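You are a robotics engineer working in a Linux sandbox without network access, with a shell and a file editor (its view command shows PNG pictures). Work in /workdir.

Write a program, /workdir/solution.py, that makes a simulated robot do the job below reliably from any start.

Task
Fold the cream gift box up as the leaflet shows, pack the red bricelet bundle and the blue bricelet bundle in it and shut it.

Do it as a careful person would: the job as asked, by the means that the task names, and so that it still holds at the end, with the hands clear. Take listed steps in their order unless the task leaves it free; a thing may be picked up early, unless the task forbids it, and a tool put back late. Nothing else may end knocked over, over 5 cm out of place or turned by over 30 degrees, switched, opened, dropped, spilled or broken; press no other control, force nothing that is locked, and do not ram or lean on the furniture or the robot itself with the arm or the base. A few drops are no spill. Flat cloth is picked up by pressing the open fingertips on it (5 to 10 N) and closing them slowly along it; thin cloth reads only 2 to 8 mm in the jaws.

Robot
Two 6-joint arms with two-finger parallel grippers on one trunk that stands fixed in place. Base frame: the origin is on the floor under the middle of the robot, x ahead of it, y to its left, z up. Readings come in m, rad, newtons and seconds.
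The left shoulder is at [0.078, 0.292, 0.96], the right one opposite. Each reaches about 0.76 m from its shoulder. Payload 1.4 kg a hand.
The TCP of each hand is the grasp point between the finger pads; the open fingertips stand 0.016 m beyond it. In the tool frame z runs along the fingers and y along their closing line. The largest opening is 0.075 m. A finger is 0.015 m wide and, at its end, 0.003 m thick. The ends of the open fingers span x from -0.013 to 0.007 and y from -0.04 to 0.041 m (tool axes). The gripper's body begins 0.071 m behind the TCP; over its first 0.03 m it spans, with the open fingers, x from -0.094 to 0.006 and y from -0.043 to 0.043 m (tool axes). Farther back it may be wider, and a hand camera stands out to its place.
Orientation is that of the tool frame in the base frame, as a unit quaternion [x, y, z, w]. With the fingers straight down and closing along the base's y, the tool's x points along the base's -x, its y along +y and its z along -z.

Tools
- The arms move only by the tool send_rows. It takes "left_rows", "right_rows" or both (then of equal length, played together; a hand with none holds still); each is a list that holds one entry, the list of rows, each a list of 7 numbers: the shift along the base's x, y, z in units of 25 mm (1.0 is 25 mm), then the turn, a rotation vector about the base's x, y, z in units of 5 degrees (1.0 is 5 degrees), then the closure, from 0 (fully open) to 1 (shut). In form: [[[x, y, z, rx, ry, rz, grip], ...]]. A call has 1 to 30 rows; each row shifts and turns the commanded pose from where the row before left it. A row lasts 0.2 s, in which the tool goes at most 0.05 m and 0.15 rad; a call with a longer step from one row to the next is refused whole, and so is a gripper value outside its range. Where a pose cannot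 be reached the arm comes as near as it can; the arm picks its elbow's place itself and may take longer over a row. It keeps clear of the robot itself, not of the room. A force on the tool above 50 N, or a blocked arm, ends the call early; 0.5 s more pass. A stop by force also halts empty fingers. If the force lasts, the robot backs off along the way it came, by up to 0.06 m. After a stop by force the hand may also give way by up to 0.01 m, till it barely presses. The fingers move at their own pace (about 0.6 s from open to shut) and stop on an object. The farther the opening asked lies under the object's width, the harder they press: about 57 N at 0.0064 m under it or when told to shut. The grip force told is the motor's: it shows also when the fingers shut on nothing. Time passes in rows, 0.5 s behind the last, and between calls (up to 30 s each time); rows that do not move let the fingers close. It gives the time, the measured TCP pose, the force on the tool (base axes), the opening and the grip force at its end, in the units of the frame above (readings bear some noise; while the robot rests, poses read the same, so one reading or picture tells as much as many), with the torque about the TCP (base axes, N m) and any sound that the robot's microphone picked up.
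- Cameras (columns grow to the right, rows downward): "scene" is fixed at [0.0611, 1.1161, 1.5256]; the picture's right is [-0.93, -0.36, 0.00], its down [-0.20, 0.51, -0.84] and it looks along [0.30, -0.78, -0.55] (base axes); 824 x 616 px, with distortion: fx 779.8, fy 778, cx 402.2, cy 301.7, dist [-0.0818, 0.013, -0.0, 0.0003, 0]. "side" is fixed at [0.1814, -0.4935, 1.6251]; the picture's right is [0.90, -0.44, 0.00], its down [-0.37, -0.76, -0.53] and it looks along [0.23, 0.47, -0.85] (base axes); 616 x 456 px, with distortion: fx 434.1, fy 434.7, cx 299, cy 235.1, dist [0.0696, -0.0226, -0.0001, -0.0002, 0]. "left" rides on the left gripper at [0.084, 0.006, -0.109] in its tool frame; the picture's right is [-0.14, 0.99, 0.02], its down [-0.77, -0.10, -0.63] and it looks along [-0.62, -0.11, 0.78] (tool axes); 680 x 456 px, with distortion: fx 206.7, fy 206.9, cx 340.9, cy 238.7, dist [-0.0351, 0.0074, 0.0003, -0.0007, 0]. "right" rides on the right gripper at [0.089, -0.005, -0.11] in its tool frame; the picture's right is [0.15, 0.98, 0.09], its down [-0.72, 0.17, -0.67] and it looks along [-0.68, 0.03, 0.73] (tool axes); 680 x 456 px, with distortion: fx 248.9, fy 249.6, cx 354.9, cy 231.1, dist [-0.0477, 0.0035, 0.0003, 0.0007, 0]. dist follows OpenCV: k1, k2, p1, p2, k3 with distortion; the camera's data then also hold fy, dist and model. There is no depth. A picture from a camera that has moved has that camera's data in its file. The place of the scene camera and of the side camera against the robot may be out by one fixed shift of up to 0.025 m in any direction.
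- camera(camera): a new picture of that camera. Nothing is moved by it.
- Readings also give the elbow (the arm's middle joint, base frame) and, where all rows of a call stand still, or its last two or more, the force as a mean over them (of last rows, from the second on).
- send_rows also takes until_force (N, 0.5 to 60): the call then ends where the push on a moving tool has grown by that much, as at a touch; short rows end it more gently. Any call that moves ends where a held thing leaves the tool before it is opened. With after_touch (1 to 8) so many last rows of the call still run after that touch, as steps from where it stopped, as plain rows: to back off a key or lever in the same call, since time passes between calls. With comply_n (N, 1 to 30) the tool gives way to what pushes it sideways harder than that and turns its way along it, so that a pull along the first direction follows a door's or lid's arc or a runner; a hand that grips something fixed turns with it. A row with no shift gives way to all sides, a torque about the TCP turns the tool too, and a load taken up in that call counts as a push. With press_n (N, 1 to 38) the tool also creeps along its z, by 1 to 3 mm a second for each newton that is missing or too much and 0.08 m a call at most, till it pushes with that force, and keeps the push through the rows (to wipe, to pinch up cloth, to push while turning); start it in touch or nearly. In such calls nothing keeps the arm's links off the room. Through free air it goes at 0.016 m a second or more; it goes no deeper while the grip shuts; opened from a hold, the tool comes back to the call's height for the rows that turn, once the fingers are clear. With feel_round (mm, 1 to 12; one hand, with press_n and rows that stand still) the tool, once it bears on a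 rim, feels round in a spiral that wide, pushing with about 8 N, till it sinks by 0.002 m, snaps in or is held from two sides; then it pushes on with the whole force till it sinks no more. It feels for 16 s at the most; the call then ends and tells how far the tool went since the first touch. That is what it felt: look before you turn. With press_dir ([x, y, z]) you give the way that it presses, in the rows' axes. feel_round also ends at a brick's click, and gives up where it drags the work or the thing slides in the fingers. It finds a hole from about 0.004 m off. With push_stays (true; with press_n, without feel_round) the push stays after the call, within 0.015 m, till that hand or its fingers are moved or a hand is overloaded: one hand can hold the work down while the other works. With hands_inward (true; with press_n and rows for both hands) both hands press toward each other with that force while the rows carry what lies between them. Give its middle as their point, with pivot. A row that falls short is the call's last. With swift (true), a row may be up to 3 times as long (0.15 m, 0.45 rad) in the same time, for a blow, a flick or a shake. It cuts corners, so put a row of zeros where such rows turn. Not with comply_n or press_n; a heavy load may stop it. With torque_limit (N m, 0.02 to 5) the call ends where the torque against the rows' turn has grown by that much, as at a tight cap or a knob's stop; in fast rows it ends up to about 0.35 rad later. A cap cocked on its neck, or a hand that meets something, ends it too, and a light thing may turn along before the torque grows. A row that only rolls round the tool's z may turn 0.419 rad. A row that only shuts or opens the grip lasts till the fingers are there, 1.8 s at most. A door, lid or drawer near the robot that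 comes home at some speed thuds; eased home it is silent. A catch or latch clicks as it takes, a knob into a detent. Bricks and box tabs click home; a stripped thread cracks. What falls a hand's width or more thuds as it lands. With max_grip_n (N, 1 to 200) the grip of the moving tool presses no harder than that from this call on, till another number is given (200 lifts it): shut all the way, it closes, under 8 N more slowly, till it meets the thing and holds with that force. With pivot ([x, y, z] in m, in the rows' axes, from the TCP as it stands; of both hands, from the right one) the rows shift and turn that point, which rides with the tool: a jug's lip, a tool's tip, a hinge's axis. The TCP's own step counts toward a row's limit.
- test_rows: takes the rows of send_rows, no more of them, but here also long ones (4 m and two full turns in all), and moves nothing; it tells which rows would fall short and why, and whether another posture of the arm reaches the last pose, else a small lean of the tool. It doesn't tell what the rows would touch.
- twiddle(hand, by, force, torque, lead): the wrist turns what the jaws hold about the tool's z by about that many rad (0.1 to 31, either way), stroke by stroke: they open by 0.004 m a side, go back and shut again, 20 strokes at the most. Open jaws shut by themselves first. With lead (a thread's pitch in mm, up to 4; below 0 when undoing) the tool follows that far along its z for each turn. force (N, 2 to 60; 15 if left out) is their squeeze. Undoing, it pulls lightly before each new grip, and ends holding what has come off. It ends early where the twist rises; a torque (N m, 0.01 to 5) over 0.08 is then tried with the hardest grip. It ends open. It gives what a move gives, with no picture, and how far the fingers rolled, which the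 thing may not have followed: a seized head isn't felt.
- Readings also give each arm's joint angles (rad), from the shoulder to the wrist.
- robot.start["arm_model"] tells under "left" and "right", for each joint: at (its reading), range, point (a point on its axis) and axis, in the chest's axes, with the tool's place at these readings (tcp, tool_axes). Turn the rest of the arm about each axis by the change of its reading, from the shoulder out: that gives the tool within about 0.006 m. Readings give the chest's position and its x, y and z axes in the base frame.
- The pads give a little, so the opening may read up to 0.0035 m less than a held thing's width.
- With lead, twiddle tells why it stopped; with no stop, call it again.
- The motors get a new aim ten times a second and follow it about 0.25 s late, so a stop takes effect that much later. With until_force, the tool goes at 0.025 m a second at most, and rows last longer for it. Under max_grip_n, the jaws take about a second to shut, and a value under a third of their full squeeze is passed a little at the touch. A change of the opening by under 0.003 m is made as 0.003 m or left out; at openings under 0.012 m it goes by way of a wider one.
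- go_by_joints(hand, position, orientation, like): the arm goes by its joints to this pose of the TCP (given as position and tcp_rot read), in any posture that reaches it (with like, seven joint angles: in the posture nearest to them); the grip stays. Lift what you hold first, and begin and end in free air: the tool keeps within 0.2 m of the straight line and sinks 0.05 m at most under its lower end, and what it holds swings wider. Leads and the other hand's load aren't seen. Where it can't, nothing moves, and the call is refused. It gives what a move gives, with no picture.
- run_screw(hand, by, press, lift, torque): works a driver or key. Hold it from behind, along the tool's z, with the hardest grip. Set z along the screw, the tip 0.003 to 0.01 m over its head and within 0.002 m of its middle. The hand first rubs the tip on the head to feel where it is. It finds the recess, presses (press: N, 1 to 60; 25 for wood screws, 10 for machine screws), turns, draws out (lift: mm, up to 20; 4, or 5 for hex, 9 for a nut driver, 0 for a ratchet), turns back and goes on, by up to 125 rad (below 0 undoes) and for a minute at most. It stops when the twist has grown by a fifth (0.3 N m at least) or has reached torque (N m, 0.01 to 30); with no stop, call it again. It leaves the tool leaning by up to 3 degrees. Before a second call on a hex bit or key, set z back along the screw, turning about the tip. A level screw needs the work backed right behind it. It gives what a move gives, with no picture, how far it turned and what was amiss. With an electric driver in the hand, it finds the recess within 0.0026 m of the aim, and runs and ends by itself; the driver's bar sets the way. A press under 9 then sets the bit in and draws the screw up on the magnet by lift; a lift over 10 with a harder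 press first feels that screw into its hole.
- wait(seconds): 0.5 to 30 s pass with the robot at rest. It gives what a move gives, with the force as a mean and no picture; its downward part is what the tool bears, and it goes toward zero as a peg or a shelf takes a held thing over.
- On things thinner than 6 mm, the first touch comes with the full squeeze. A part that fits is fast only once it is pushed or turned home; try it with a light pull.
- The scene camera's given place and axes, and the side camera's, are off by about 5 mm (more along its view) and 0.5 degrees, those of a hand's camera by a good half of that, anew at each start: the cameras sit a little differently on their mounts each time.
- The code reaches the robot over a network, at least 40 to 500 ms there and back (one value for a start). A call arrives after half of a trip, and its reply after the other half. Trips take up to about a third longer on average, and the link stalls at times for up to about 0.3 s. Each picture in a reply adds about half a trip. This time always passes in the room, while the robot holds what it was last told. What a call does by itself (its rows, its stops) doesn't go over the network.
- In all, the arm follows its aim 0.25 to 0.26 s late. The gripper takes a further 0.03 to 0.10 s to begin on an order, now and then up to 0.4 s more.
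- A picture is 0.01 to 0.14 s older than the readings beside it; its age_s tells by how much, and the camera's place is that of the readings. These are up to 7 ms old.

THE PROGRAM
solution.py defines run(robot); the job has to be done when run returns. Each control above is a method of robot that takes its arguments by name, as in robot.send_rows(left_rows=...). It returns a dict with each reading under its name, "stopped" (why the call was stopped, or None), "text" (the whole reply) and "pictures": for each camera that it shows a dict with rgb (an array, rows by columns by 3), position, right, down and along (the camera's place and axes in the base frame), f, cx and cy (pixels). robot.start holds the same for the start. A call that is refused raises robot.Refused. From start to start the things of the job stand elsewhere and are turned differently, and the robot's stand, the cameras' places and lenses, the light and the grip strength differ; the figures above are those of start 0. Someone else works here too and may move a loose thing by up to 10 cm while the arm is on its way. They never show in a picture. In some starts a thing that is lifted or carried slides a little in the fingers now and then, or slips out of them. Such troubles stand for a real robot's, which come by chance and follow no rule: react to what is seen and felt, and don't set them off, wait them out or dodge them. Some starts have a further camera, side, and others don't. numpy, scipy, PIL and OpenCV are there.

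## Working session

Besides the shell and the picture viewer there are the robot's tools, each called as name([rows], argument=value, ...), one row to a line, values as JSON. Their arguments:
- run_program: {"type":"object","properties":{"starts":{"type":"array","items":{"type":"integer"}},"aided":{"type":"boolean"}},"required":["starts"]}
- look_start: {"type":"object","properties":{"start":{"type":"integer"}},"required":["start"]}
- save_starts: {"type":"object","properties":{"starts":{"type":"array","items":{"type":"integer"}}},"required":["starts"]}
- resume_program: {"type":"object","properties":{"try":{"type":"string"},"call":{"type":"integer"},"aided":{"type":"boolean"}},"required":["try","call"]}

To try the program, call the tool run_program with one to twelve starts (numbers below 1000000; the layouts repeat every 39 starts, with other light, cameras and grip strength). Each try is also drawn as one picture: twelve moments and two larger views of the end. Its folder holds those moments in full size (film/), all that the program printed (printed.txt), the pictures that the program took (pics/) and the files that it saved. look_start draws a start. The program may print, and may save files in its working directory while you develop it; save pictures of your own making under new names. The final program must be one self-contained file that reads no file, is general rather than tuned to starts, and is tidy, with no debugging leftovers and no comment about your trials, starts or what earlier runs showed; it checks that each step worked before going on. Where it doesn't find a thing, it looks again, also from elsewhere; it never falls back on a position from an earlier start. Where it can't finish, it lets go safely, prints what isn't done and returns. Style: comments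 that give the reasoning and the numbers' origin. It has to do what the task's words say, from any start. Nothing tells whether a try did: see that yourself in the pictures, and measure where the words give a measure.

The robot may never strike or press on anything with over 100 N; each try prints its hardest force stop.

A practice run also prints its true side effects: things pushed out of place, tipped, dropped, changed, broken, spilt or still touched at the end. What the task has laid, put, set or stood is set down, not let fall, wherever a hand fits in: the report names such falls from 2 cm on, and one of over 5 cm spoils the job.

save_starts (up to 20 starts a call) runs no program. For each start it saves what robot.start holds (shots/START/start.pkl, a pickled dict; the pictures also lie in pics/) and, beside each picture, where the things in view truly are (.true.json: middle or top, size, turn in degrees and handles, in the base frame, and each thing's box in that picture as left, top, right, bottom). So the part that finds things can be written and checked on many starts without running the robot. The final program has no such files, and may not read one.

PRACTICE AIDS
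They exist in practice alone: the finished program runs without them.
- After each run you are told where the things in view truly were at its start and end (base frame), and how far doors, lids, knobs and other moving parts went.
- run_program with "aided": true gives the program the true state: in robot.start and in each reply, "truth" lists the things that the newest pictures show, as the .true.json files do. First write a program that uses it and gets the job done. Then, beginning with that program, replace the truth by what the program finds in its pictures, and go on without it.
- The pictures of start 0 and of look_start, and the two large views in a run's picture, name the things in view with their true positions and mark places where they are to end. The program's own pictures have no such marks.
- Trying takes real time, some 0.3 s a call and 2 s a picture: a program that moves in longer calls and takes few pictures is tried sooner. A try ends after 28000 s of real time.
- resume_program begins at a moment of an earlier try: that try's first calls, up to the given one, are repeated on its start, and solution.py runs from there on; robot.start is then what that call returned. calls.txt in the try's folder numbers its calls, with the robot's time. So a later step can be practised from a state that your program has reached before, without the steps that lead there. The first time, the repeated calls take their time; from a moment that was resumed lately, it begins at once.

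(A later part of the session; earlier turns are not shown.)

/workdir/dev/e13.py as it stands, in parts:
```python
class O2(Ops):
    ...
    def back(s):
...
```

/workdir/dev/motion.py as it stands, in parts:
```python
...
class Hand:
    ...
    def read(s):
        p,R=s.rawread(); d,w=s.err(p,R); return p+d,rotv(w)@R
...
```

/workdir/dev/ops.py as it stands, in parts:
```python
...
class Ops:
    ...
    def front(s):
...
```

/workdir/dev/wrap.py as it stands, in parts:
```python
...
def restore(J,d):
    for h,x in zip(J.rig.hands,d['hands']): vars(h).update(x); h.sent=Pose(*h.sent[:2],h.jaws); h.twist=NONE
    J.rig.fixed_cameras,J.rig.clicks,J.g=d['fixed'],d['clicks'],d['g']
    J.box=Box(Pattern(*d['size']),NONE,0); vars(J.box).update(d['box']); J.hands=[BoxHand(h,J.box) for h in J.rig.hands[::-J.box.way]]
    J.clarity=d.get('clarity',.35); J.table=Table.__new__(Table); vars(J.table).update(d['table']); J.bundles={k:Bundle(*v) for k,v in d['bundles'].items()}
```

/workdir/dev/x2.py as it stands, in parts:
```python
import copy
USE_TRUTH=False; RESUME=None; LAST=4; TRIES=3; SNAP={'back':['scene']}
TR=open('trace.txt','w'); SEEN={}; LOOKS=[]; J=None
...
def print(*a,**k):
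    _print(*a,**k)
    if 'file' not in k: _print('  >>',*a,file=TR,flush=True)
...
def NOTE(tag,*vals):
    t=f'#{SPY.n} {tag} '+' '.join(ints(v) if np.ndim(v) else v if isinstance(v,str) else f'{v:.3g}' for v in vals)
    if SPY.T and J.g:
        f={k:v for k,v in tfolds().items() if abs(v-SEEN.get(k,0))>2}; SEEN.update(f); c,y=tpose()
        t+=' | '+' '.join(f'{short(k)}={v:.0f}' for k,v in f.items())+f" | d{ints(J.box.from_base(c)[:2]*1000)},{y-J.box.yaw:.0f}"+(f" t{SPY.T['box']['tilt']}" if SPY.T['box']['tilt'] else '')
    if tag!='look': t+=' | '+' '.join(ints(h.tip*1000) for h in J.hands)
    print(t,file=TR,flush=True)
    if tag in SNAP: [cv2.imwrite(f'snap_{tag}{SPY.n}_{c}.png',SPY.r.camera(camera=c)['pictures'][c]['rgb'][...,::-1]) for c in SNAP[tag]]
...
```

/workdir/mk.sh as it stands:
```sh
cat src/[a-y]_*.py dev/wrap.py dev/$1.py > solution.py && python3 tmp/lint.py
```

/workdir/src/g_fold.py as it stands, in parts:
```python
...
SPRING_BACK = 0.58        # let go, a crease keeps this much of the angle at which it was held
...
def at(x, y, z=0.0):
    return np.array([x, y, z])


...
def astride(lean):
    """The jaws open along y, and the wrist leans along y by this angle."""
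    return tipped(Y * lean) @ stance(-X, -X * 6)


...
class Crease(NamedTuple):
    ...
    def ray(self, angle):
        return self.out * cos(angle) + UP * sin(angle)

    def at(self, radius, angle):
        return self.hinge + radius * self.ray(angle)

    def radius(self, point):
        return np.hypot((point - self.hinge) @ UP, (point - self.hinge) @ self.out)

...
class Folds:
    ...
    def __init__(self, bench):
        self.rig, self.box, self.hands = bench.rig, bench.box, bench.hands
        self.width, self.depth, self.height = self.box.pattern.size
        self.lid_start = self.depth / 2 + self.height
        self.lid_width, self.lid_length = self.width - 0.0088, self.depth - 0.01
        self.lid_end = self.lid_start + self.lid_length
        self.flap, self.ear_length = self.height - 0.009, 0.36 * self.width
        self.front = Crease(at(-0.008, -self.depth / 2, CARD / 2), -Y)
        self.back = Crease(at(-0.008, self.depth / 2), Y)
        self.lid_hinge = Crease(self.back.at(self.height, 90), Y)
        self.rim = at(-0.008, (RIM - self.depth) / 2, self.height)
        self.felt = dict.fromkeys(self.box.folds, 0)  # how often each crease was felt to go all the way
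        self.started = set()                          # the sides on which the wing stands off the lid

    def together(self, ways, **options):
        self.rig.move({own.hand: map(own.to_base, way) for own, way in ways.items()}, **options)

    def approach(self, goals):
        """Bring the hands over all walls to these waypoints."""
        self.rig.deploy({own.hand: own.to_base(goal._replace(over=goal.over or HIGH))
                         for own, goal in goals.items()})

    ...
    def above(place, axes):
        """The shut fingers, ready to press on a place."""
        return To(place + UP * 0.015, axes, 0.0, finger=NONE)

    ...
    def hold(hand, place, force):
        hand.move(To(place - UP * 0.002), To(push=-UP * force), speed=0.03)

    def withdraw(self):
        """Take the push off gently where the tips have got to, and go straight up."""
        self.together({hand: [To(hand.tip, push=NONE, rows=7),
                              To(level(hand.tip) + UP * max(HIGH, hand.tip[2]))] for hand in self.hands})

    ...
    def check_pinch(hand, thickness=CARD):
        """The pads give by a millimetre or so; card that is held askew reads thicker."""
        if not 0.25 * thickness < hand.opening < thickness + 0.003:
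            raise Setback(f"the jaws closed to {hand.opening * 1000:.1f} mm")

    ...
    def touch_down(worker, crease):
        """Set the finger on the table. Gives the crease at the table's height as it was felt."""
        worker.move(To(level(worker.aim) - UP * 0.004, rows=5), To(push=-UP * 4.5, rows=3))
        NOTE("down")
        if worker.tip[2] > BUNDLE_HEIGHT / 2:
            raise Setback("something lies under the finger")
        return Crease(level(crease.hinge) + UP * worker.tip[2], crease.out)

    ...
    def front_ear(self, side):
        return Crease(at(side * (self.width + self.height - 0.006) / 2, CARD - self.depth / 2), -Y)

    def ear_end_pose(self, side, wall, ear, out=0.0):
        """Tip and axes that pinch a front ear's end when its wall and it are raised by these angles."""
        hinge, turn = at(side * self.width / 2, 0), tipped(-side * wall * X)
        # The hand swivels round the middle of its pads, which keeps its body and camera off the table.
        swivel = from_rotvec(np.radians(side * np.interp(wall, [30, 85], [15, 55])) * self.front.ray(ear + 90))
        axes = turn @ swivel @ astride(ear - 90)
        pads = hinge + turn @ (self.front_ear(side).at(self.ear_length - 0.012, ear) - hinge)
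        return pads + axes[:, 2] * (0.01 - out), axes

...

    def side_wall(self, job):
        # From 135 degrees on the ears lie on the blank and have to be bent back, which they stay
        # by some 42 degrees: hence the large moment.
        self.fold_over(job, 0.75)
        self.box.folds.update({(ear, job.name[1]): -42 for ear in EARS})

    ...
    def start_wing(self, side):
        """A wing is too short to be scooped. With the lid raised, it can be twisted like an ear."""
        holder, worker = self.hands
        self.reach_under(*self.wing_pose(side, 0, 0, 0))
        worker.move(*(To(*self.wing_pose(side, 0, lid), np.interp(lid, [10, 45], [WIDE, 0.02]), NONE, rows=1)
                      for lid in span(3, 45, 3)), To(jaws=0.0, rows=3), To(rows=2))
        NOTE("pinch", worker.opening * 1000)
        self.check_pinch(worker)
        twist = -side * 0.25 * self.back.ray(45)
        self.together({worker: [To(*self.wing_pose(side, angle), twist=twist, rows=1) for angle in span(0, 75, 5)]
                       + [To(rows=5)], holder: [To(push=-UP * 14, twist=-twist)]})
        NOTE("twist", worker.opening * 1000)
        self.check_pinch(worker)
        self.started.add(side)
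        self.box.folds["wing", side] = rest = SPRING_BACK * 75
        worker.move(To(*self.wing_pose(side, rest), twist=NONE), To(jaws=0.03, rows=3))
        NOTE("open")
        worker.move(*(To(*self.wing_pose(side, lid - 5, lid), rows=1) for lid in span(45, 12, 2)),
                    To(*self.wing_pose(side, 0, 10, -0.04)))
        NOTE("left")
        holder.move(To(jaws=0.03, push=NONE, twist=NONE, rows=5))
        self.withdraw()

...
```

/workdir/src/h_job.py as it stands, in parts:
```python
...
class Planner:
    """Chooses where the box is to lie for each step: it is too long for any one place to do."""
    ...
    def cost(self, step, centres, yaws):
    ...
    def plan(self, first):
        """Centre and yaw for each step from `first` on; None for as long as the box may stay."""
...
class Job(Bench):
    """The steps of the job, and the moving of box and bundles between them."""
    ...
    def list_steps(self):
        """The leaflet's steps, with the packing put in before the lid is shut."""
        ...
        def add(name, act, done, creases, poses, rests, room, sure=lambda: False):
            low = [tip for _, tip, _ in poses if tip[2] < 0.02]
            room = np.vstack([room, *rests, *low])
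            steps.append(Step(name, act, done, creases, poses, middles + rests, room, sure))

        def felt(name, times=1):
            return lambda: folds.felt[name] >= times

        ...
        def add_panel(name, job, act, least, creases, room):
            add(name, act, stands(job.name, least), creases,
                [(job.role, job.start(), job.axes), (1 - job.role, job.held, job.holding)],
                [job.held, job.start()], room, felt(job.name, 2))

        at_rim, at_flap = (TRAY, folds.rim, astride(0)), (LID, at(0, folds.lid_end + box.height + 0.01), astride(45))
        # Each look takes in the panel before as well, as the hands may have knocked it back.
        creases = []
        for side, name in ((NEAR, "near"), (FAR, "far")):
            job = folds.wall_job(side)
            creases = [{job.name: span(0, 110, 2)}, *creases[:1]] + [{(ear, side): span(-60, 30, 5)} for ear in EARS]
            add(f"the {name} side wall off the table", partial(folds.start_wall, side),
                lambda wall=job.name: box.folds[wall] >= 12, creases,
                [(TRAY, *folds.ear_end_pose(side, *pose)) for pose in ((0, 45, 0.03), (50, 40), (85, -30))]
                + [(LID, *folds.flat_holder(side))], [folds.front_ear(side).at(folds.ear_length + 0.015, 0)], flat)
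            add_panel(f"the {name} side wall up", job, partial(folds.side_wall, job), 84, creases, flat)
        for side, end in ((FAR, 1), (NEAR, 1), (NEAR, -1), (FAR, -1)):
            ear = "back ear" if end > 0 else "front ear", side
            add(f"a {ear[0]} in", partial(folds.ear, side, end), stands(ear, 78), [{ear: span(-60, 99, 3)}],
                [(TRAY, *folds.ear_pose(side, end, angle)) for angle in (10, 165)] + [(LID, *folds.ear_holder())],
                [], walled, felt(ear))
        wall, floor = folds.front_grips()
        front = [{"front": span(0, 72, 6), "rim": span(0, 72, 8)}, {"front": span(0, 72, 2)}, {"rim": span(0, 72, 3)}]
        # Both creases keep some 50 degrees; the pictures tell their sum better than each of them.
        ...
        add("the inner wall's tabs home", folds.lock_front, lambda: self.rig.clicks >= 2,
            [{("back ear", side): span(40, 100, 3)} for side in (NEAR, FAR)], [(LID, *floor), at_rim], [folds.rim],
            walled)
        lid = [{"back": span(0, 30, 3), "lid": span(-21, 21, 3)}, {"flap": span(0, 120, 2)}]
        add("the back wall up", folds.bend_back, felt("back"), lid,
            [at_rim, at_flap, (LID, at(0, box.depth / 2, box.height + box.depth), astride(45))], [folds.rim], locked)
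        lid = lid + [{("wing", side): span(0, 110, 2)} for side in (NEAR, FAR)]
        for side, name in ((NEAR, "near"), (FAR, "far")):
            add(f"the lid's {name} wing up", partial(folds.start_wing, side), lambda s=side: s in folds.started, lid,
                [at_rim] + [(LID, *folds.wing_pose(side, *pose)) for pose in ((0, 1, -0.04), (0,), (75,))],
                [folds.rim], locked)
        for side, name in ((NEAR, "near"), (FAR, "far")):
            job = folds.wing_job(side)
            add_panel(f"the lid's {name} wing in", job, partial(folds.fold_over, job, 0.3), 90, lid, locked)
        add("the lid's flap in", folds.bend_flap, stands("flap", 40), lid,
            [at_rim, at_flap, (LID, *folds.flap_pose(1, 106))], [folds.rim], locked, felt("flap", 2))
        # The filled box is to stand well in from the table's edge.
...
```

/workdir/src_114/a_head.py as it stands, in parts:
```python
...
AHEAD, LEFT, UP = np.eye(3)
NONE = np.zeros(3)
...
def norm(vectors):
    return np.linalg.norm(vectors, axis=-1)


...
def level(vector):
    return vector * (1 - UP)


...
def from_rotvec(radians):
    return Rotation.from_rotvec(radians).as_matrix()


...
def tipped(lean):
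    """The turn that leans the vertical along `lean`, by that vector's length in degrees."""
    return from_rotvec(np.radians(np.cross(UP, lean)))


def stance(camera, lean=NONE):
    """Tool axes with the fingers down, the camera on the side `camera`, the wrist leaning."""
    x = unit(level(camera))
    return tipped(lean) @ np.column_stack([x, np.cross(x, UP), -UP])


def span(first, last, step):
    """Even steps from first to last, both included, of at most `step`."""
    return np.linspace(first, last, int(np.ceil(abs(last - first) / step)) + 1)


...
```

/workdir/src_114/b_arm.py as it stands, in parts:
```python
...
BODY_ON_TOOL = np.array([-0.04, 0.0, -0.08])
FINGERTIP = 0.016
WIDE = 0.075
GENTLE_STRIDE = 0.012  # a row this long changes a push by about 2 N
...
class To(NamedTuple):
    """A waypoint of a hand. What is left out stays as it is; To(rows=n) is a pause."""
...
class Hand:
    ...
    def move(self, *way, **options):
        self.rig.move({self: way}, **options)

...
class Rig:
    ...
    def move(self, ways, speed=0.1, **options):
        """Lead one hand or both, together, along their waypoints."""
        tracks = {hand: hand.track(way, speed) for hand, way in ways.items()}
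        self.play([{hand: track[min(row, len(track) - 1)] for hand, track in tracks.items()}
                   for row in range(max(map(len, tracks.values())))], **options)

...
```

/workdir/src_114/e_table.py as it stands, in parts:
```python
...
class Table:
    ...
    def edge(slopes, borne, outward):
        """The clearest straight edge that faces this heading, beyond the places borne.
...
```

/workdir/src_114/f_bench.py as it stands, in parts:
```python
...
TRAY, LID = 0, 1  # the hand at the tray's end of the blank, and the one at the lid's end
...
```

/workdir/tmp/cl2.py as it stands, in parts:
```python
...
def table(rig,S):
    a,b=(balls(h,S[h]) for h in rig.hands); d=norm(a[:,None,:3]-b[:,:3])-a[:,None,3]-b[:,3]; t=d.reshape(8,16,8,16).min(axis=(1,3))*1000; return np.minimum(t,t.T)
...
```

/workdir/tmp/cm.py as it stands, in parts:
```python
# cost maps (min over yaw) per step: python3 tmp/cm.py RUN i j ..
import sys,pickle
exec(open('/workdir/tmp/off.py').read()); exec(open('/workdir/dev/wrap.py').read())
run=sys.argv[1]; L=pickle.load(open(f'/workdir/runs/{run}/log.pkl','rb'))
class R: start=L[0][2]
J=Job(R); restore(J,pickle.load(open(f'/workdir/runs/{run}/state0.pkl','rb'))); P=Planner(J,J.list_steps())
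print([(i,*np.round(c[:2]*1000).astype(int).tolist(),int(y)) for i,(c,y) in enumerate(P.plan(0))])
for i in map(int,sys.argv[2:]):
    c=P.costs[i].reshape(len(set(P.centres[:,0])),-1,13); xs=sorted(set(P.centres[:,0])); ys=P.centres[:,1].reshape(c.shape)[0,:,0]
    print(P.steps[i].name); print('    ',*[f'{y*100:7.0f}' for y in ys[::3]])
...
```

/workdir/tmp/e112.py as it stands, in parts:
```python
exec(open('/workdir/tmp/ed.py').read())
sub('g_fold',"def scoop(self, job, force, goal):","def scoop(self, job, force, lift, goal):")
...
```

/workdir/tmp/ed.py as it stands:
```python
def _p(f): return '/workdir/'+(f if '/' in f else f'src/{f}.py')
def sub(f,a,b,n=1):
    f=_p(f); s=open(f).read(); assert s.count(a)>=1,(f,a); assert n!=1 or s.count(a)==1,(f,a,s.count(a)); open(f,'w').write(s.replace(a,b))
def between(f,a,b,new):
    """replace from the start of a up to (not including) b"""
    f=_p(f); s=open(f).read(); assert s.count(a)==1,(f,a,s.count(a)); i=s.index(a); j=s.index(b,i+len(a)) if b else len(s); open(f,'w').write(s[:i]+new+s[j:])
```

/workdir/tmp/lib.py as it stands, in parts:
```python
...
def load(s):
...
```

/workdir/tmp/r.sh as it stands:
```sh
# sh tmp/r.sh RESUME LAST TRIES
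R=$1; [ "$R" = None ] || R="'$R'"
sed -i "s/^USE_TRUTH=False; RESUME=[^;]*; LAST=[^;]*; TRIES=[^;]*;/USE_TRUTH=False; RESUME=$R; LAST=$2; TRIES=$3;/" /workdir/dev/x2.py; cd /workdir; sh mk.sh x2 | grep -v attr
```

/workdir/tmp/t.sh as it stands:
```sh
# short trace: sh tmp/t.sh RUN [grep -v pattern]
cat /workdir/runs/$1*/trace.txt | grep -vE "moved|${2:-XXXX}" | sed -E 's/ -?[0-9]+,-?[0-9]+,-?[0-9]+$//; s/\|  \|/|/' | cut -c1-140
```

```bash
cd /workdir && python3 - <<'E'
exec(open('/workdir/tmp/ed.py').read())
between('g_fold','''    def ear_end_pose(''','''    def side_wall(self''','''    def ear_end_pose(self, side, wall, ear, swivel, out=0.0):
        """Tip and axes that pinch a front ear's end when its wall and it are raised by these angles.

        The hand is swivelled outward round its pads, which keeps its body and camera off the table.
        """
        hinge, turn = at(side * self.width / 2, 0), tipped(-side * wall * X)
        axes = turn @ from_rotvec(np.radians(side * swivel) * self.front.ray(ear + 90)) @ astride(ear - 90)
        pads = hinge + turn @ (self.front_ear(side).at(self.ear_length - 0.012, ear) - hinge)
        return pads + axes[:, 2] * (0.01 - out), axes

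    def flat_holder(self, side):
        return at(side * (self.width / 2 - 0.05), 0.02), stance(Y, Y * 37)

    def pinch_ear(self, side):
        """Scoop a front ear up, so that it stays 14 mm off the table, and take it by its end.

        Its short crease gives at 1.5 N: the pad's lower corner pushes on the edge and lifts it by friction.
        """
        worker, holder = self.hands
        ear, length, floor = self.front_ear(side), self.ear_length, self.flat_holder(side)
        start, under = ear.at(length + 0.015, 0) + UP * 0.012, ear.at(length - 0.022, 6)
        tip, axes = self.ear_end_pose(side, 0, 45, 15)
        flat = self.box.folds["front ear", side] < 10
        self.approach({worker: To(start, astride(-8) if flat else axes, WIDE, finger=-Y), holder: self.above(*floor)})
        self.hold(holder, floor[0], 22)
        if flat:
            felt = self.touch_down(worker, ear)
            # With less than 4 N on the table, the joints' friction might float the finger over the edge.
            self.together({worker: [To(felt.at(length - 0.002, 0), push=Y * 3 - UP * 4.5, rows=8),
                                    To(push=Y * 9 - UP * 4, rows=6), To(push=Y * 8, rows=4)],
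                           holder: [To(rows=8), To(push=-Y * 4 - UP * 22, rows=6)]})
            worker.move(*(To(felt.at(length - 0.002, angle), push=ear.ray(angle + 90) - ear.ray(angle) * 8, rows=1)
                          for angle in span(0, 40, 2)))
            NOTE("scoop", felt.angle(worker.tip), felt.radius(worker.tip) / length)
            self.together({worker: [To(worker.tip, push=NONE, rows=5), To(level(start) + UP * worker.tip[2])],
                           holder: [To(push=-UP * 22, rows=5)]})
        worker.move(To(level(start) + UP * under[2], axes, 0.05))
        NOTE("before")
        worker.move(To(under, push=Y - UP), To(tip, axes, 0.0, NONE, rows=6), To(rows=2), speed=0.05)
        NOTE("pinch", worker.opening * 1000)
        self.check_pinch(worker)

    def start_wall(self, side):
        """Twist a side wall upright by its front ear."""
        worker = self.hands[TRAY]
        pose, twist = partial(self.ear_end_pose, side), -side * 0.25 * Y
        self.pinch_ear(side)
        worker.move(*(To(*pose(wall, 45, 15), twist=twist, rows=1) for wall in span(0, 51, 3)), To(rows=4))
        NOTE("twist", worker.opening * 1000)
        worker.move(To(*pose(40, 45, 15), twist=NONE, rows=3), To(jaws=0.008, rows=2), To(*pose(40, 45, 55), rows=8),
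                    To(jaws=0.0, rows=3), To(rows=1))
        NOTE("swivel", worker.opening * 1000)
        self.check_pinch(worker)
        # An ear that stayed bent inward would prop the wall up later, so it is turned back.
        worker.move(*(To(*pose(wall, np.interp(wall, [45, 85], [45, 10]), 55), twist=twist / 2, rows=1)
                      for wall in span(40, 85, 3)),
                    *(To(*pose(85, ear, 55), rows=1) for ear in span(5, -32, 5)), To(rows=8))
        NOTE("back", worker.opening * 1000)
        self.check_pinch(worker)
        self.started.add(("wall", side))
        self.box.folds.update({("wall", side): SPRING_BACK * 82, ("front ear", side): 0})
        worker.move(To(*pose(82, -3, 55), twist=NONE), To(jaws=0.03, rows=3), To(*pose(82, -3, 55, 0.04)))
        NOTE("left")
        self.withdraw()

''')
sub('g_fold','self.started.add(side)','self.started.add(("wing", side))')
sub('g_fold','# the sides on which the wing stands off the lid','# the walls and wings that were twisted off the table')
sub('h_job','''partial(folds.start_wing, side), lambda s=side: s in folds.started, lid,''','''partial(folds.start_wing, side), started(("wing", side)), lid,''')
between('h_job','''            add(f"the {name} side wall off the table"''','''            add_panel(f"the {name} side wall up"''','''            add(f"the {name} side wall off the table", partial(folds.start_wall, side), started(job.name), creases,
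                [(TRAY, folds.front_ear(side).at(folds.ear_length + 0.015, 4), folds.ear_end_pose(side, 0, 45, 15)[1]),
                 *((TRAY, *folds.ear_end_pose(side, *pose)) for pose in ((51, 45, 15), (40, 45, 55), (85, -30, 55))),
                 (LID, *folds.flat_holder(side))], [folds.front_ear(side).at(folds.ear_length, 0)], flat)
''')
sub('h_job','''        def felt(name, times=1):''','''        def started(name):
            return lambda: name in folds.started

        def felt(name, times=1):''')
sub('h_job','''            low = [tip for _, tip, _ in poses if tip[2] < 0.02]
''','''            low = [tip for _, tip, _ in poses if tip[2] < 0.02]
            low += [corner for _, tip, axes in poses for corner in tip + BODY_CORNERS @ axes.T if corner[2] < 0.035]
''')
sub('b_arm','''FINGERTIP = 0.016
''','''BODY_CORNERS = np.array([[-0.085, -0.043, -0.087], [-0.085, 0.043, -0.087]])  # from the fingertips
FINGERTIP = 0.016
''')
E
cat > tmp/pl.py <<'E'
# plans with costs: python3 tmp/pl.py RUN...
import sys,pickle
exec(open('/workdir/tmp/off.py').read()); exec(open('/workdir/dev/wrap.py').read())
for run in sorted(g for r in sys.argv[1:] for g in glob.glob(f'/workdir/runs/{r}*')):
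    L=pickle.load(open(f'{run}/log.pkl','rb'))
    class R: start=L[0][2]
    J=Job(R); restore(J,pickle.load(open(f'{run}/state0.pkl','rb'))); P=Planner(J,J.list_steps()); s=''; last=None
    for i,(c,y) in enumerate(P.plan(0)):
        if last is None or norm(c-last[0])>0 or y!=last[1]: s+=f' [{i}:{c[0]*100:.0f},{c[1]*100*J.box.way:.0f},{y:.0f}]'
        last=c,y; k=P.cost(P.steps[i],c[None],np.array([y]))[0]
        if k>.35: s+=f' {i}={k:.1f}'
    print(run[-7:],s)
E
python3 tmp/pl.py 112 109_start2 109_start3 102
```

```text
start16  [0:43,-8,10] [1:45,14,5] [2:37,4,-5] [3:40,-24,-5] [8:47,-8,-5] [12:42,-20,5] [13:43,-22,-5] [14:41,0,5]
start18  [0:40,-14,15] [1:42,2,-10] [3:40,-22,0] [8:43,-10,-10] [12:42,-20,5] [14:40,0,0]
start21  [0:43,-12,5] [2:38,2,-5] [3:39,-22,0] [8:46,-4,-5] [12:42,-16,0] [14:41,-2,0]
start22  [0:39,-10,15] [1:42,10,-15] [3:39,-24,0] [7:44,-4,-5] [12:43,-20,5] [14:40,0,0]
start23  [0:42,-8,10] [2:38,4,-5] [3:39,-22,0] [8:46,-6,-5] [12:43,-18,5] [14:41,0,0]
start25  [0:43,-8,10] [2:37,0,-10] [4:42,-14,5] [11:47,2,-5] [12:43,-16,5] [14:40,-2,0]
start26  [0:43,-8,10] [2:38,4,-5] [3:39,-24,0] [8:46,-10,-5] [12:43,-20,5] [14:42,0,5]
start28  [0:45,-6,-10] 0=0.4 [2:37,4,5] [3:39,-24,5] [8:47,-8,5] [12:42,-24,-5] [13:42,-18,5] [14:41,-0,0]
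start22  [0:39,-10,15] [1:42,10,-15] [3:39,-24,0] [8:42,-10,-10] [12:43,-18,5] [14:40,0,0]
start23  [0:42,-8,10] [2:38,4,-5] [3:40,-22,0] [8:46,-6,-5] [12:43,-18,5] [14:41,0,0]
start30  [0:42,-8,10] [2:38,6,-5] [3:40,-22,0] [8:44,-6,-5] [12:43,-18,5] [14:40,0,0]
start31  [0:42,-4,15] [2:37,6,-5] [3:39,-18,0] [11:47,2,-5] [12:43,-24,5] [14:42,0,5]
start32  [0:42,-8,10] [2:39,4,-5] [3:41,-24,0] [8:45,-10,-5] [12:43,-20,5] [14:40,0,0]
start35  [0:42,-14,10] [2:38,4,-5] [3:40,-16,5] [11:36,14,-15] 11=2.0 [12:43,-16,5] [14:41,0,5]
start36  [0:43,-8,10] [2:37,6,-5] [3:39,-16,0] [11:47,2,-5] [12:45,-26,10] [14:41,0,5]
start14  [0:45,-8,10] [2:38,4,-5] [3:39,-22,0] [8:46,-10,-5] [12:43,-18,5] [14:41,0,5]
start18  [0:40,-14,15] [1:42,2,-10] [3:40,-22,0] [8:43,-10,-10] [12:42,-20,5] [14:40,0,0]
start22  [0:39,-10,15] [1:42,10,-15] [3:39,-24,0] [8:42,-10,-10] [12:43,-18,5] [14:40,0,0]
start32  [0:42,-8,10] [2:39,4,-5] [3:41,-24,0] [8:45,-10,-5] [12:43,-20,5] [14:40,0,0]
start37  [0:44,-8,10] [2:38,4,-5] [3:39,-24,0] [8:46,-6,-5] [12:42,-24,5] [13:42,-32,-5] [14:42,0,5]
start38  [0:40,-10,15] [1:42,-16,15] [2:36,6,-5] [3:39,-16,5] [11:38,-32,-20] 11=0.4 [12:40,-28,5] [13:42,-32,0] [14:40,0,5]
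```

```bash
cd /workdir && grep -A12 "== 9" runs/109_start35/trace.txt | grep -E "look|led|pinch|twist|>>|==" | cut -c1-120;  grep -B3 "== 9" runs/109_start35/trace.txt | cut -c1-100; python3 tmp/cm.py 109_start35 11 | tail -12
```

```text
== 9 the lid's near wing up #420
#423 led -1,-2,-2 0.0179 |  | d-27,246,-19 | -104,268,32 -45,605,217
#433 look q0.41 343,67,-15 |  | d1,0,-0
#437 led 0,1,3 0.00362 |  | d-6,71,-0 | 77,-485,215 -82,75,37
#447 look q0.41 353,139,-15 |  | d1,0,0
#453 pinch 2.1 | lid=4 | d2,0,0 | -12,-89,14 -100,227,137
#454 twist 2.1 | nG=75 | d2,0,0 | -11,-89,13 -79,207,154
#408 arc  | lid=-0 flap=40 | d2,5,-0 t1 | -14,-87,14 -9,329,29
#420 moved 0,0 | back=9 flap=14 | d2,2,0 | 46,-275,172 -45,605,217
#420 look q0.42 388,-177,4 back~12 lid~-6 flap~16 |  | d2,2,0
== 9 the lid's near wing up #420
the lid's near wing up
         -32     -26     -20     -14      -8      -2       4      10
0.28 9.9/-10 9.9/-20 9.9/-10 9.9/-20 7.2/-25 5.2/-30 5.4/-25 5.0/-20
0.31 9.9/-20 9.1/-20 5.9/-25 4.9/-25 5.5/-20 5.4/-20 5.0/-20 4.5/ -5
0.34 3.7/-20 3.1/-20 4.3/-15 4.3/-15 4.2/-15 4.5/-15 4.6/-10 2.7/ -5
0.37 5.2/-10 4.5/-10 4.0/-10 3.9/-10 5.0/-10 4.8/ -5 4.6/ -5 2.3/ -5
0.40 6.6/ -5 5.6/ -5 5.1/ -5 5.1/ -5 5.3/  0 4.9/  0 4.6/  0 2.8/  0
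0.42 8.0/  0 6.9/  0 7.3/  0 6.9/  5 5.6/  5 5.1/  5 5.1/ 10 4.4/  5
0.45 9.7/  5 9.5/  5 9.9/-10 8.9/ 10 9.9/ 10 9.9/ -5 9.9/ -5 9.9/ -5
0.48 9.9/-10 9.9/-10 9.9/-10 9.9/ -5 9.9/ -5 9.9/ -5 9.9/  0 9.9/-10
0.51 9.9/ -5 9.9/-10 9.9/ -5 9.9/ -5 9.9/  0 9.9/  0 9.9/-10 9.9/-15
0.54 9.9/  0 9.9/ -5 9.9/ -5 9.9/  0 9.9/ -5 9.9/-10 9.9/-15 9.9/-10
```

```bash
cd /workdir && sed -i "s/SNAP={'back':\['scene'\]}/SNAP={}/" dev/x2.py; sh tmp/r.sh None 4 3
```

```text
(no output)
```

run_program(starts=[22,37,38], aided=true)

```text
start 22: the program ran to its end; ended at 489 s after 214 calls; force stops 0; side effects: none; picture: runs/118_start22/film.png
truly, at the start (base frame, m): cream gift box middle [0.356, -0.189, 0.735], turned -6.0 degrees; bricelet bundle middle [0.405, -0.531, 0.745], turned -165.0 degrees; cream gift box inside top [0.356, -0.187, 0.736], turned -6.0 degrees; bricelet bundle middle [0.438, 0.285, 0.745], turned 103.0 degrees; cream gift box front wall middle [0.343, -0.306, 0.735], turned to -0.0 degrees (shut 90.0, open 0.0); cream gift box left front ear middle [0.239, -0.296, 0.735], turned to -0.0 degrees (shut 90.0, open 0.0); cream gift box wall top middle [0.34, -0.334, 0.735], turned to -0.0 degrees (shut 90.0, open 0.0); cream gift box left side middle [0.251, -0.178, 0.735], turned to 0.0 degrees (shut 90.0, open 0.0); cream gift box inner wall middle [0.337, -0.361, 0.735], turned to 0.0 degrees (shut 90.0, open 0.0); cream gift box right front ear middle [0.447, -0.318, 0.735], turned to -0.0 degrees (shut 90.0, open 0.0); cream gift box right side middle [0.46, -0.2, 0.735], turned to 0.0 degrees (shut 90.0, open 0.0); cream gift box lid flap middle [0.391, 0.147, 0.735], turned to 0.0 degrees (shut 90.0, open 0.0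); cream gift box back wall middle [0.368, -0.072, 0.735], turned to -0.0 degrees (shut 90.0, open 0.0); cream gift box left back ear middle [0.264, -0.061, 0.735], turned to 0.0 degrees (shut 90.0, open 0.0); cream gift box right back ear middle [0.472, -0.083, 0.735], turned to 0.0 degrees (shut 90.0, open 0.0); cream gift box lid middle [0.38, 0.04, 0.735], turned to 0.0 degrees (shut 90.0, open 0.0)
truly, at the end (base frame, m): cream gift box middle [0.452, 0.093, 0.735], turned -12.0 degrees; bricelet bundle middle [0.405, -0.531, 0.745], turned -165.0 degrees; cream gift box inside top [0.452, 0.095, 0.736], turned -12.0 degrees; bricelet bundle middle [0.405, 0.522, 0.745], turned 29.0 degrees; cream gift box left side middle [0.357, 0.114, 0.753], turned to 48.4 degrees (shut 90.0, open 0.0); cream gift box left front ear middle [0.333, -0.002, 0.754], turned to 2.5 degrees (shut 90.0, open 0.0); cream gift box back wall middle [0.476, 0.208, 0.735], turned to -0.0 degrees (shut 90.0, open 0.0); cream gift box right side middle [0.554, 0.071, 0.735], turned to 0.3 degrees (shut 90.0, open 0.0); cream gift box right back ear middle [0.579, 0.186, 0.735], turned to 1.0 degrees (shut 90.0, open 0.0); cream gift box left back ear middle [0.382, 0.228, 0.753], turned to 0.0 degrees (shut 90.0, open 0.0); cream gift box front wall middle [0.427, -0.022, 0.735], turned to 0.2 degrees (shut 90.0, open 0.0); cream gift box wall top middle [0.421, -0.049, 0.735], turned to 1.1 degrees (shut 90.0, open 0.0); cream gift box inner wall middle [0.415, -0.076, 0.736], turned to 1.2 degrees (shut 90.0, open 0.0); cream gift box right front ear middle [0.529, -0.045, 0.735], turned to 0.2 degrees (shut 90.0, open 0.0); cream gift box lid middle [0.5, 0.318, 0.735], turned to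 0.0 degrees (shut 90.0, open 0.0); cream gift box right lid wing middle [0.593, 0.302, 0.735], turned to 0.0 degrees (shut 90.0, open 0.0)
truly, parts that move: cream gift box front wall turns from 90 (shut) to 0 (open) degrees: -0 at the start, -1.3 to 0.8 on the way, 0.2 at the end; cream gift box left front ear turns from 90 (shut) to 0 (open) degrees: -0 at the start, -27.5 to 50.7 on the way, 2.5 at the end; cream gift box wall top turns from 90 (shut) to 0 (open) degrees: -0 at the start, -0 to 1.3 on the way, 1.1 at the end; cream gift box left side turns from 90 (shut) to 0 (open) degrees: 0 at the start, 0 to 88 on the way, 48.4 at the end; cream gift box inner wall turns from 90 (shut) to 0 (open) degrees: 0 at the start, 0 to 1.4 on the way, 1.2 at the end; cream gift box right front ear turns from 90 (shut) to 0 (open) degrees: -0 at the start, -0 to 0.2 on the way, 0.2 at the end; cream gift box right side turns from 90 (shut) to 0 (open) degrees: 0 at the start, 0 to 0.3 on the way, 0.3 at the end; cream gift box lid flap turns from 90 (shut) to 0 (open) degrees: 0 at the start, 0 to 0 on the way, 0 at the end
   !! ['right ow 6 (row 6: the arm would meet the other arm; short by 0.006 m and 0.017 rad)']
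the near side wall up: right hand out of reach, approached as far as the arm can: row 6 (row 6: the arm would meet the other arm; short by 0.006 m and 0.017 rad)
   !! ['right ow 19 (row 19: the arm would meet the other arm; short by 0.006 m and 0.017 rad)']
the near side wall up: right hand out of reach, approached as far as the arm can: row 19 (row 19: the arm would meet the other arm; short by 0.006 m and 0.017 rad)
   !! ['left hw 8 (row 8: the arm would meet the other arm; short by 0.008 m and 0.017 rad)']
the near side wall up: left hand out of reach, approached as far as the arm can: row 8 (row 8: the arm would meet the other arm; short by 0.008 m and 0.017 rad)
STOP at 1

start 37: the program ran to its end; ended at 567 s after 228 calls; force stops 0; side effects: none; picture: runs/118_start37/film.png
truly, at the start (base frame, m): cream gift box middle [0.501, -0.181, 0.735], turned -23.0 degrees; bricelet bundle middle [0.681, 0.257, 0.746], turned -63.0 degrees; cream gift box inside top [0.502, -0.18, 0.736], turned -23.0 degrees; bricelet bundle middle [0.357, -0.474, 0.746], turned 97.0 degrees; cream gift box inner wall middle [0.437, -0.331, 0.735], turned to -0.0 degrees (shut 90.0, open 0.0); cream gift box wall top middle [0.447, -0.307, 0.735], turned to -0.0 degrees (shut 90.0, open 0.0); cream gift box left front ear middle [0.357, -0.243, 0.735], turned to -0.0 degrees (shut 90.0, open 0.0); cream gift box front wall middle [0.458, -0.283, 0.735], turned to -0.0 degrees (shut 90.0, open 0.0); cream gift box left back ear middle [0.445, -0.039, 0.735], turned to 0.0 degrees (shut 90.0, open 0.0); cream gift box right front ear middle [0.555, -0.328, 0.735], turned to -0.0 degrees (shut 90.0, open 0.0); cream gift box left side middle [0.402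, -0.139, 0.735], turned to 0.0 degrees (shut 90.0, open 0.0); cream gift box left lid wing middle [0.497, 0.057, 0.735], turned to 0.0 degrees (shut 90.0, open 0.0); cream gift box right side middle [0.6, -0.224, 0.735], turned to 0.0 degrees (shut 90.0, open 0.0); cream gift box back wall middle [0.544, -0.08, 0.735], turned to -0.0 degrees (shut 90.0, open 0.0); cream gift box lid middle [0.585, 0.016, 0.735], turned to 0.0 degrees (shut 90.0, open 0.0); cream gift box right back ear middle [0.643, -0.123, 0.735], turned to 0.0 degrees (shut 90.0, open 0.0)
truly, at the end (base frame, m): cream gift box middle [0.386, -0.204, 0.735], turned -6.0 degrees; bricelet bundle middle [0.681, 0.257, 0.746], turned -63.0 degrees; cream gift box inside top [0.386, -0.202, 0.737], turned -6.0 degrees; bricelet bundle middle [0.356, -0.565, 0.746], turned 134.0 degrees; cream gift box lid middle [0.407, 0.01, 0.735], turned to 0.0 degrees (shut 90.0, open 0.0); cream gift box front wall middle [0.376, -0.313, 0.735], turned to 0.0 degrees (shut 90.0, open 0.0); cream gift box wall top middle [0.373, -0.34, 0.735], turned to -0.1 degrees (shut 90.0, open 0.0); cream gift box left front ear middle [0.271, -0.299, 0.758], turned to -41.5 degrees (shut 90.0, open 0.0); cream gift box right front ear middle [0.479, -0.319, 0.759], turned to -42.5 degrees (shut 90.0, open 0.0); cream gift box inner wall middle [0.37, -0.366, 0.735], turned to 0.2 degrees (shut 90.0, open 0.0); cream gift box left side middle [0.301, -0.196, 0.758], turned to 88.6 degrees (shut 90.0, open 0.0); cream gift box left lid wing middle [0.31, 0.022, 0.735], turned to 0.1 degrees (shut 90.0, open 0.0); cream gift box right side middle [0.469, -0.212, 0.758], turned to 93.6 degrees (shut 90.0, open 0.0); cream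 gift box back wall middle [0.397, -0.095, 0.735], turned to -0.0 degrees (shut 90.0, open 0.0); cream gift box right lid wing middle [0.504, 0.003, 0.735], turned to 0.0 degrees (shut 90.0, open 0.0); cream gift box lid flap middle [0.416, 0.109, 0.735], turned to 0.0 degrees (shut 90.0, open 0.0)
truly, parts that move: cream gift box inner wall turns from 90 (shut) to 0 (open) degrees: -0 at the start, -0 to 0.2 on the way, 0.2 at the end; cream gift box wall top turns from 90 (shut) to 0 (open) degrees: -0 at the start, -0.1 to -0 on the way, -0.1 at the end; cream gift box left front ear turns from 90 (shut) to 0 (open) degrees: -0 at the start, -77.5 to 51.1 on the way, -41.5 at the end; cream gift box front wall turns from 90 (shut) to 0 (open) degrees: -0 at the start, -1.2 to 1 on the way, 0 at the end; cream gift box left back ear turns from 90 (shut) to 0 (open) degrees: 0 at the start, -77.2 to 0 on the way, -41.7 at the end; cream gift box right front ear turns from 90 (shut) to 0 (open) degrees: -0 at the start, -78.3 to 49.5 on the way, -42.5 at the end; cream gift box left side turns from 90 (shut) to 0 (open) degrees: 0 at the start, 0 to 160.5 on the way, 88.6 at the end; cream gift box left lid wing turns from 90 (shut) to 0 (open) degrees: 0 at the start, 0 to 0.1 on the way, 0.1 at the end
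STOP at 4

start 38: the program ran to its end; ended at 711 s after 281 calls; force stops 0; side effects: none; picture: runs/118_start38/film.png
truly, at the start (base frame, m): cream gift box middle [0.358, 0.011, 0.745], turned 14.0 degrees; bricelet bundle middle [0.353, -0.347, 0.756], turned 147.0 degrees; cream gift box inside top [0.357, 0.012, 0.747], turned 14.0 degrees; bricelet bundle middle [0.369, 0.41, 0.756], turned -49.0 degrees; cream gift box back wall middle [0.329, 0.127, 0.745], turned to -0.0 degrees (shut 90.0, open 0.0); cream gift box left back ear middle [0.219, 0.099, 0.745], turned to 0.0 degrees (shut 90.0, open 0.0); cream gift box lid middle [0.302, 0.238, 0.745], turned to 0.0 degrees (shut 90.0, open 0.0); cream gift box right back ear middle [0.44, 0.153, 0.745], turned to 0.0 degrees (shut 90.0, open 0.0); cream gift box left lid wing middle [0.2, 0.216, 0.745], turned to 0.0 degrees (shut 90.0, open 0.0); cream gift box left side middle [0.247, -0.017, 0.745], turned to -0.0 degrees (shut 90.0, open 0.0); cream gift box right lid wing middle [0.402, 0.266, 0.745], turned to 0.0 degrees (shut 90.0, open 0.0); cream gift box right side middle [0.469, 0.038, 0.745], turned to -0.0 degrees (shut 90.0, open 0.0); cream gift box lid flap middle [0.276, 0.344, 0.745], turned to 0.0 degrees (shut 90.0, open 0.0); cream gift box front wall middle [0.386, -0.106, 0.745], turned to -0.0 degrees (shut 90.0, open 0.0); cream gift box left front ear middle [0.276, -0.133, 0.745], turned to -0.0 degrees (shut 90.0, open 0.0); cream gift box wall top middle [0.393, -0.135, 0.745], turned to -0.0 degrees (shut 90.0, open 0.0)
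truly, at the end (base frame, m): cream gift box middle [0.395, -0.153, 0.745], turned 6.0 degrees; bricelet bundle middle [0.364, -0.524, 0.756], turned 166.0 degrees; cream gift box inside top [0.395, -0.152, 0.747], turned 6.0 degrees; bricelet bundle middle [0.372, 0.531, 0.756], turned 150.0 degrees; cream gift box left front ear middle [0.299, -0.276, 0.772], turned to -40.7 degrees (shut 90.0, open 0.0); cream gift box inner wall middle [0.413, -0.332, 0.745], turned to 0.4 degrees (shut 90.0, open 0.0); cream gift box wall top middle [0.41, -0.303, 0.745], turned to -0.0 degrees (shut 90.0, open 0.0); cream gift box front wall middle [0.407, -0.272, 0.745], turned to 0.0 degrees (shut 90.0, open 0.0); cream gift box left side middle [0.308, -0.162, 0.772], turned to 88.9 degrees (shut 90.0, open 0.0); cream gift box right front ear middle [0.511, -0.255, 0.773], turned to -40.5 degrees (shut 90.0, open 0.0); cream gift box right side middle [0.48, -0.145, 0.772], turned to 93.1 degrees (shut 90.0, open 0.0); cream gift box lid flap middle [0.361, 0.189, 0.745], turned to 0.0 degrees (shut 90.0, open 0.0); leaflet middle [0.648, 0.237, 0.876], turned -97.0 degrees; lid middle [0.711, 0.772, 0.855], turned -153.0 degrees; cream gift box left back ear middle [0.278, -0.053, 0.772], turned to -40.9 degrees (shut 90.0, open 0.0); tea tin middle [0.711, 0.772, 0.803], turned -153.0 degrees
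truly, parts that move: cream gift box back wall turns from 90 (shut) to 0 (open) degrees: -0 at the start, -0.2 to 0.6 on the way, 0 at the end; cream gift box left back ear turns from 90 (shut) to 0 (open) degrees: 0 at the start, -76.5 to 0 on the way, -40.9 at the end; cream gift box lid turns from 90 (shut) to 0 (open) degrees: 0 at the start, -0.1 to 0.1 on the way, -0 at the end; cream gift box right back ear turns from 90 (shut) to 0 (open) degrees: 0 at the start, -76.3 to 1.4 on the way, -40.5 at the end; cream gift box left lid wing turns from 90 (shut) to 0 (open) degrees: 0 at the start, 0 to 0.1 on the way, 0 at the end; cream gift box left side turns from 90 (shut) to 0 (open) degrees: -0 at the start, -0 to 160.5 on the way, 88.9 at the end; cream gift box right lid wing turns from 90 (shut) to 0 (open) degrees: 0 at the start, 0 to 0 on the way, 0 at the end; cream gift box right side turns from 90 (shut) to 0 (open) degrees: -0 at the start, -0 to 160.4 on the way, 93.1 at the end
STOP at 4
```

```bash
cd /workdir; sh tmp/t.sh 118 "crank|fix|close|grip|above|aside|down|edge|under|survey|== |look q[^~]*$|led "
```

```text
#116 scoop 39.5 1.02 | nFE=38 | d1,-1,-0 | -103,-134,34
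#118 before  | nFE=15 | d1,-1,-0 | -100,-164,5
#119 pinch 2.1 | nFE=46 | d1,0,-0 | -97,-117,28
#120 twist 2.1 | nW=51 | d1,0,-0 | -72,-116,31
#121 swivel 4.8 | nW=26 nFE=51 | d1,0,-0 | -68,-121,31
#123 back 2.1 | nW=88 nFE=-28 | d-2,0,-4 t1 | -116,-124,3
#124 left  | nW=48 nFE=2 | d2,3,-0 | -88,-151,49
#134 look q0.33 387,-99,14 nW~48 nFE~0 nBE~0 | d-1,0,0
  >>    !! ['right ow 6 (row 6: the arm would meet the other arm; short by 0.006 m and 0.017 rad)']
  >> the near side wall up: right hand out of reach, approached as far as the arm can: row 6 (row 6: the arm would meet the other arm; short
#169 look q0.31 434,85,-11 nW~48 nFE~0 nBE~0 | d-2,-1,-1
  >>    !! ['right ow 19 (row 19: the arm would meet the other arm; short by 0.006 m and 0.017 rad)']
  >> the near side wall up: right hand out of reach, approached as far as the arm can: row 19 (row 19: the arm would meet the other arm; sho
#202 look q0.33 420,101,-14 nW~48 nFE~0 nBE~0 | d-2,-2,-1
  >>    !! ['left hw 8 (row 8: the arm would meet the other arm; short by 0.008 m and 0.017 rad)']
  >> the near side wall up: left hand out of reach, approached as far as the arm can: row 8 (row 8: the arm would meet the other arm; short 
  >> STOP at 1
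#89 scoop 39.4 1.01 | nFE=38 | d0,-2,-0 | -107,-130,35
#91 before  | nFE=15 | d0,-2,-0 | -105,-159,2
#92 pinch 2 | nFE=46 | d0,-2,-0 | -102,-111,25
#93 twist 2 | nW=51 | d0,-3,-0 | -77,-110,30
#94 swivel 4.7 | nW=26 nFE=51 | d0,-3,-0 | -72,-117,32
#96 back 2 | nW=89 nFE=-28 | d-5,-2,-5 | -123,-119,0
#97 left  | nW=49 nFE=2 | d-5,-2,-4 | -92,-150,46
#105 look q0.38 438,-85,2 nW~50 nFE~0 nBE~0 | d-1,-2,0
#131 pressed 163 0.682 | nW=160 nFE=-78 nBE=-77 | d0,-2,0 | -56,-10,7
#140 look q0.40 465,10,5 nW~96 nFE~-40 nBE~-45 | nW=93 nFE=-42 nBE=-42 | d0,1,0
#158 scoop 34.4 0.985 | fFE=32 | d2,-2,-0 | 101,-133,29
#160 before  | fFE=11 | d1,-2,-0 | 105,-160,4
#161 pinch 2 | fFE=45 | d1,-2,-0 | 102,-109,22
#162 twist 2 | fW=50 | d-1,-3,-1 | 73,-110,25
#163 swivel 2.5 | fW=34 fFE=50 | d3,-6,5 | 75,-116,32
#165 back 2 | fW=89 fFE=-25 | d4,-5,6 t1 | 122,-124,2
#166 left  | fW=49 fFE=3 | d1,-3,4 | 94,-151,42
#174 look q0.38 370,40,-1 fW~48 nW~92 fFE~0 fBE~0 | d1,-1,0
#219 pressed 167 0.694 | fW=161 fFE=-78 fBE=-78 | d3,-4,0 | 49,-14,4
#228 look q0.38 382,-200,-4 fW~96 nW~86 fFE~-35 fBE~-40 | fW=94 fFE=-42 fBE=-42 | d-2,-1,-1
  >> STOP at 4
#138 scoop 41.4 0.96 | nFE=37 | d0,1,-0 | -112,-135,37
#140 before  | nFE=15 | d-1,0,-0 | -109,-169,4
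#141 pinch 2.2 | nFE=45 | d-1,0,-0 | -108,-119,31
#142 twist 1.9 | nW=52 | d-1,0,-0 | -78,-117,35
#143 swivel 4.9 | nW=26 nFE=48 | d-1,0,-0 | -74,-125,35
#145 back 1.9 | nW=89 nFE=-31 | d-3,0,-2 t1 | -124,-131,5
#146 left  | nW=49 nFE=2 | d-3,1,-2 | -96,-158,50
#156 look q0.34 393,-89,12 nW~50 nFE~0 nBE~0 | d-2,1,0
#185 pressed 161 0.663 | nW=160 nFE=-76 nBE=-76 | d-1,1,-1 | -55,-15,10
#199 look q0.37 417,-153,13 nW~92 nFE~-40 nBE~-40 | d0,2,-0
#219 scoop 35.4 0.978 | fFE=32 | d-1,-1,-0 | 110,-140,32
#221 before  | fFE=12 | d-1,-1,-0 | 114,-170,6
#222 pinch 2.2 | fFE=45 | d-1,-1,-0 | 110,-117,26
#223 twist 2.2 | fW=51 | d-1,-2,-0 | 80,-118,34
#224 swivel 2.7 | fW=32 fFE=49 | d3,-5,5 | 88,-122,39
#226 back 2.2 | fW=89 fFE=-25 | d5,-7,6 | 126,-131,11
#227 left  | fW=49 fFE=3 | d5,-7,6 | 98,-161,47
#237 look q0.37 318,59,1 fW~50 nW~94 fFE~0 fBE~0 | d1,0,-0
#267 pressed 165 0.728 | fW=160 fFE=-76 fBE=-76 | d2,-1,1 | 47,-14,7
#281 look q0.37 386,-154,5 fW~94 nW~90 fFE~-40 fBE~-40 | d0,1,1
  >> STOP at 4
```

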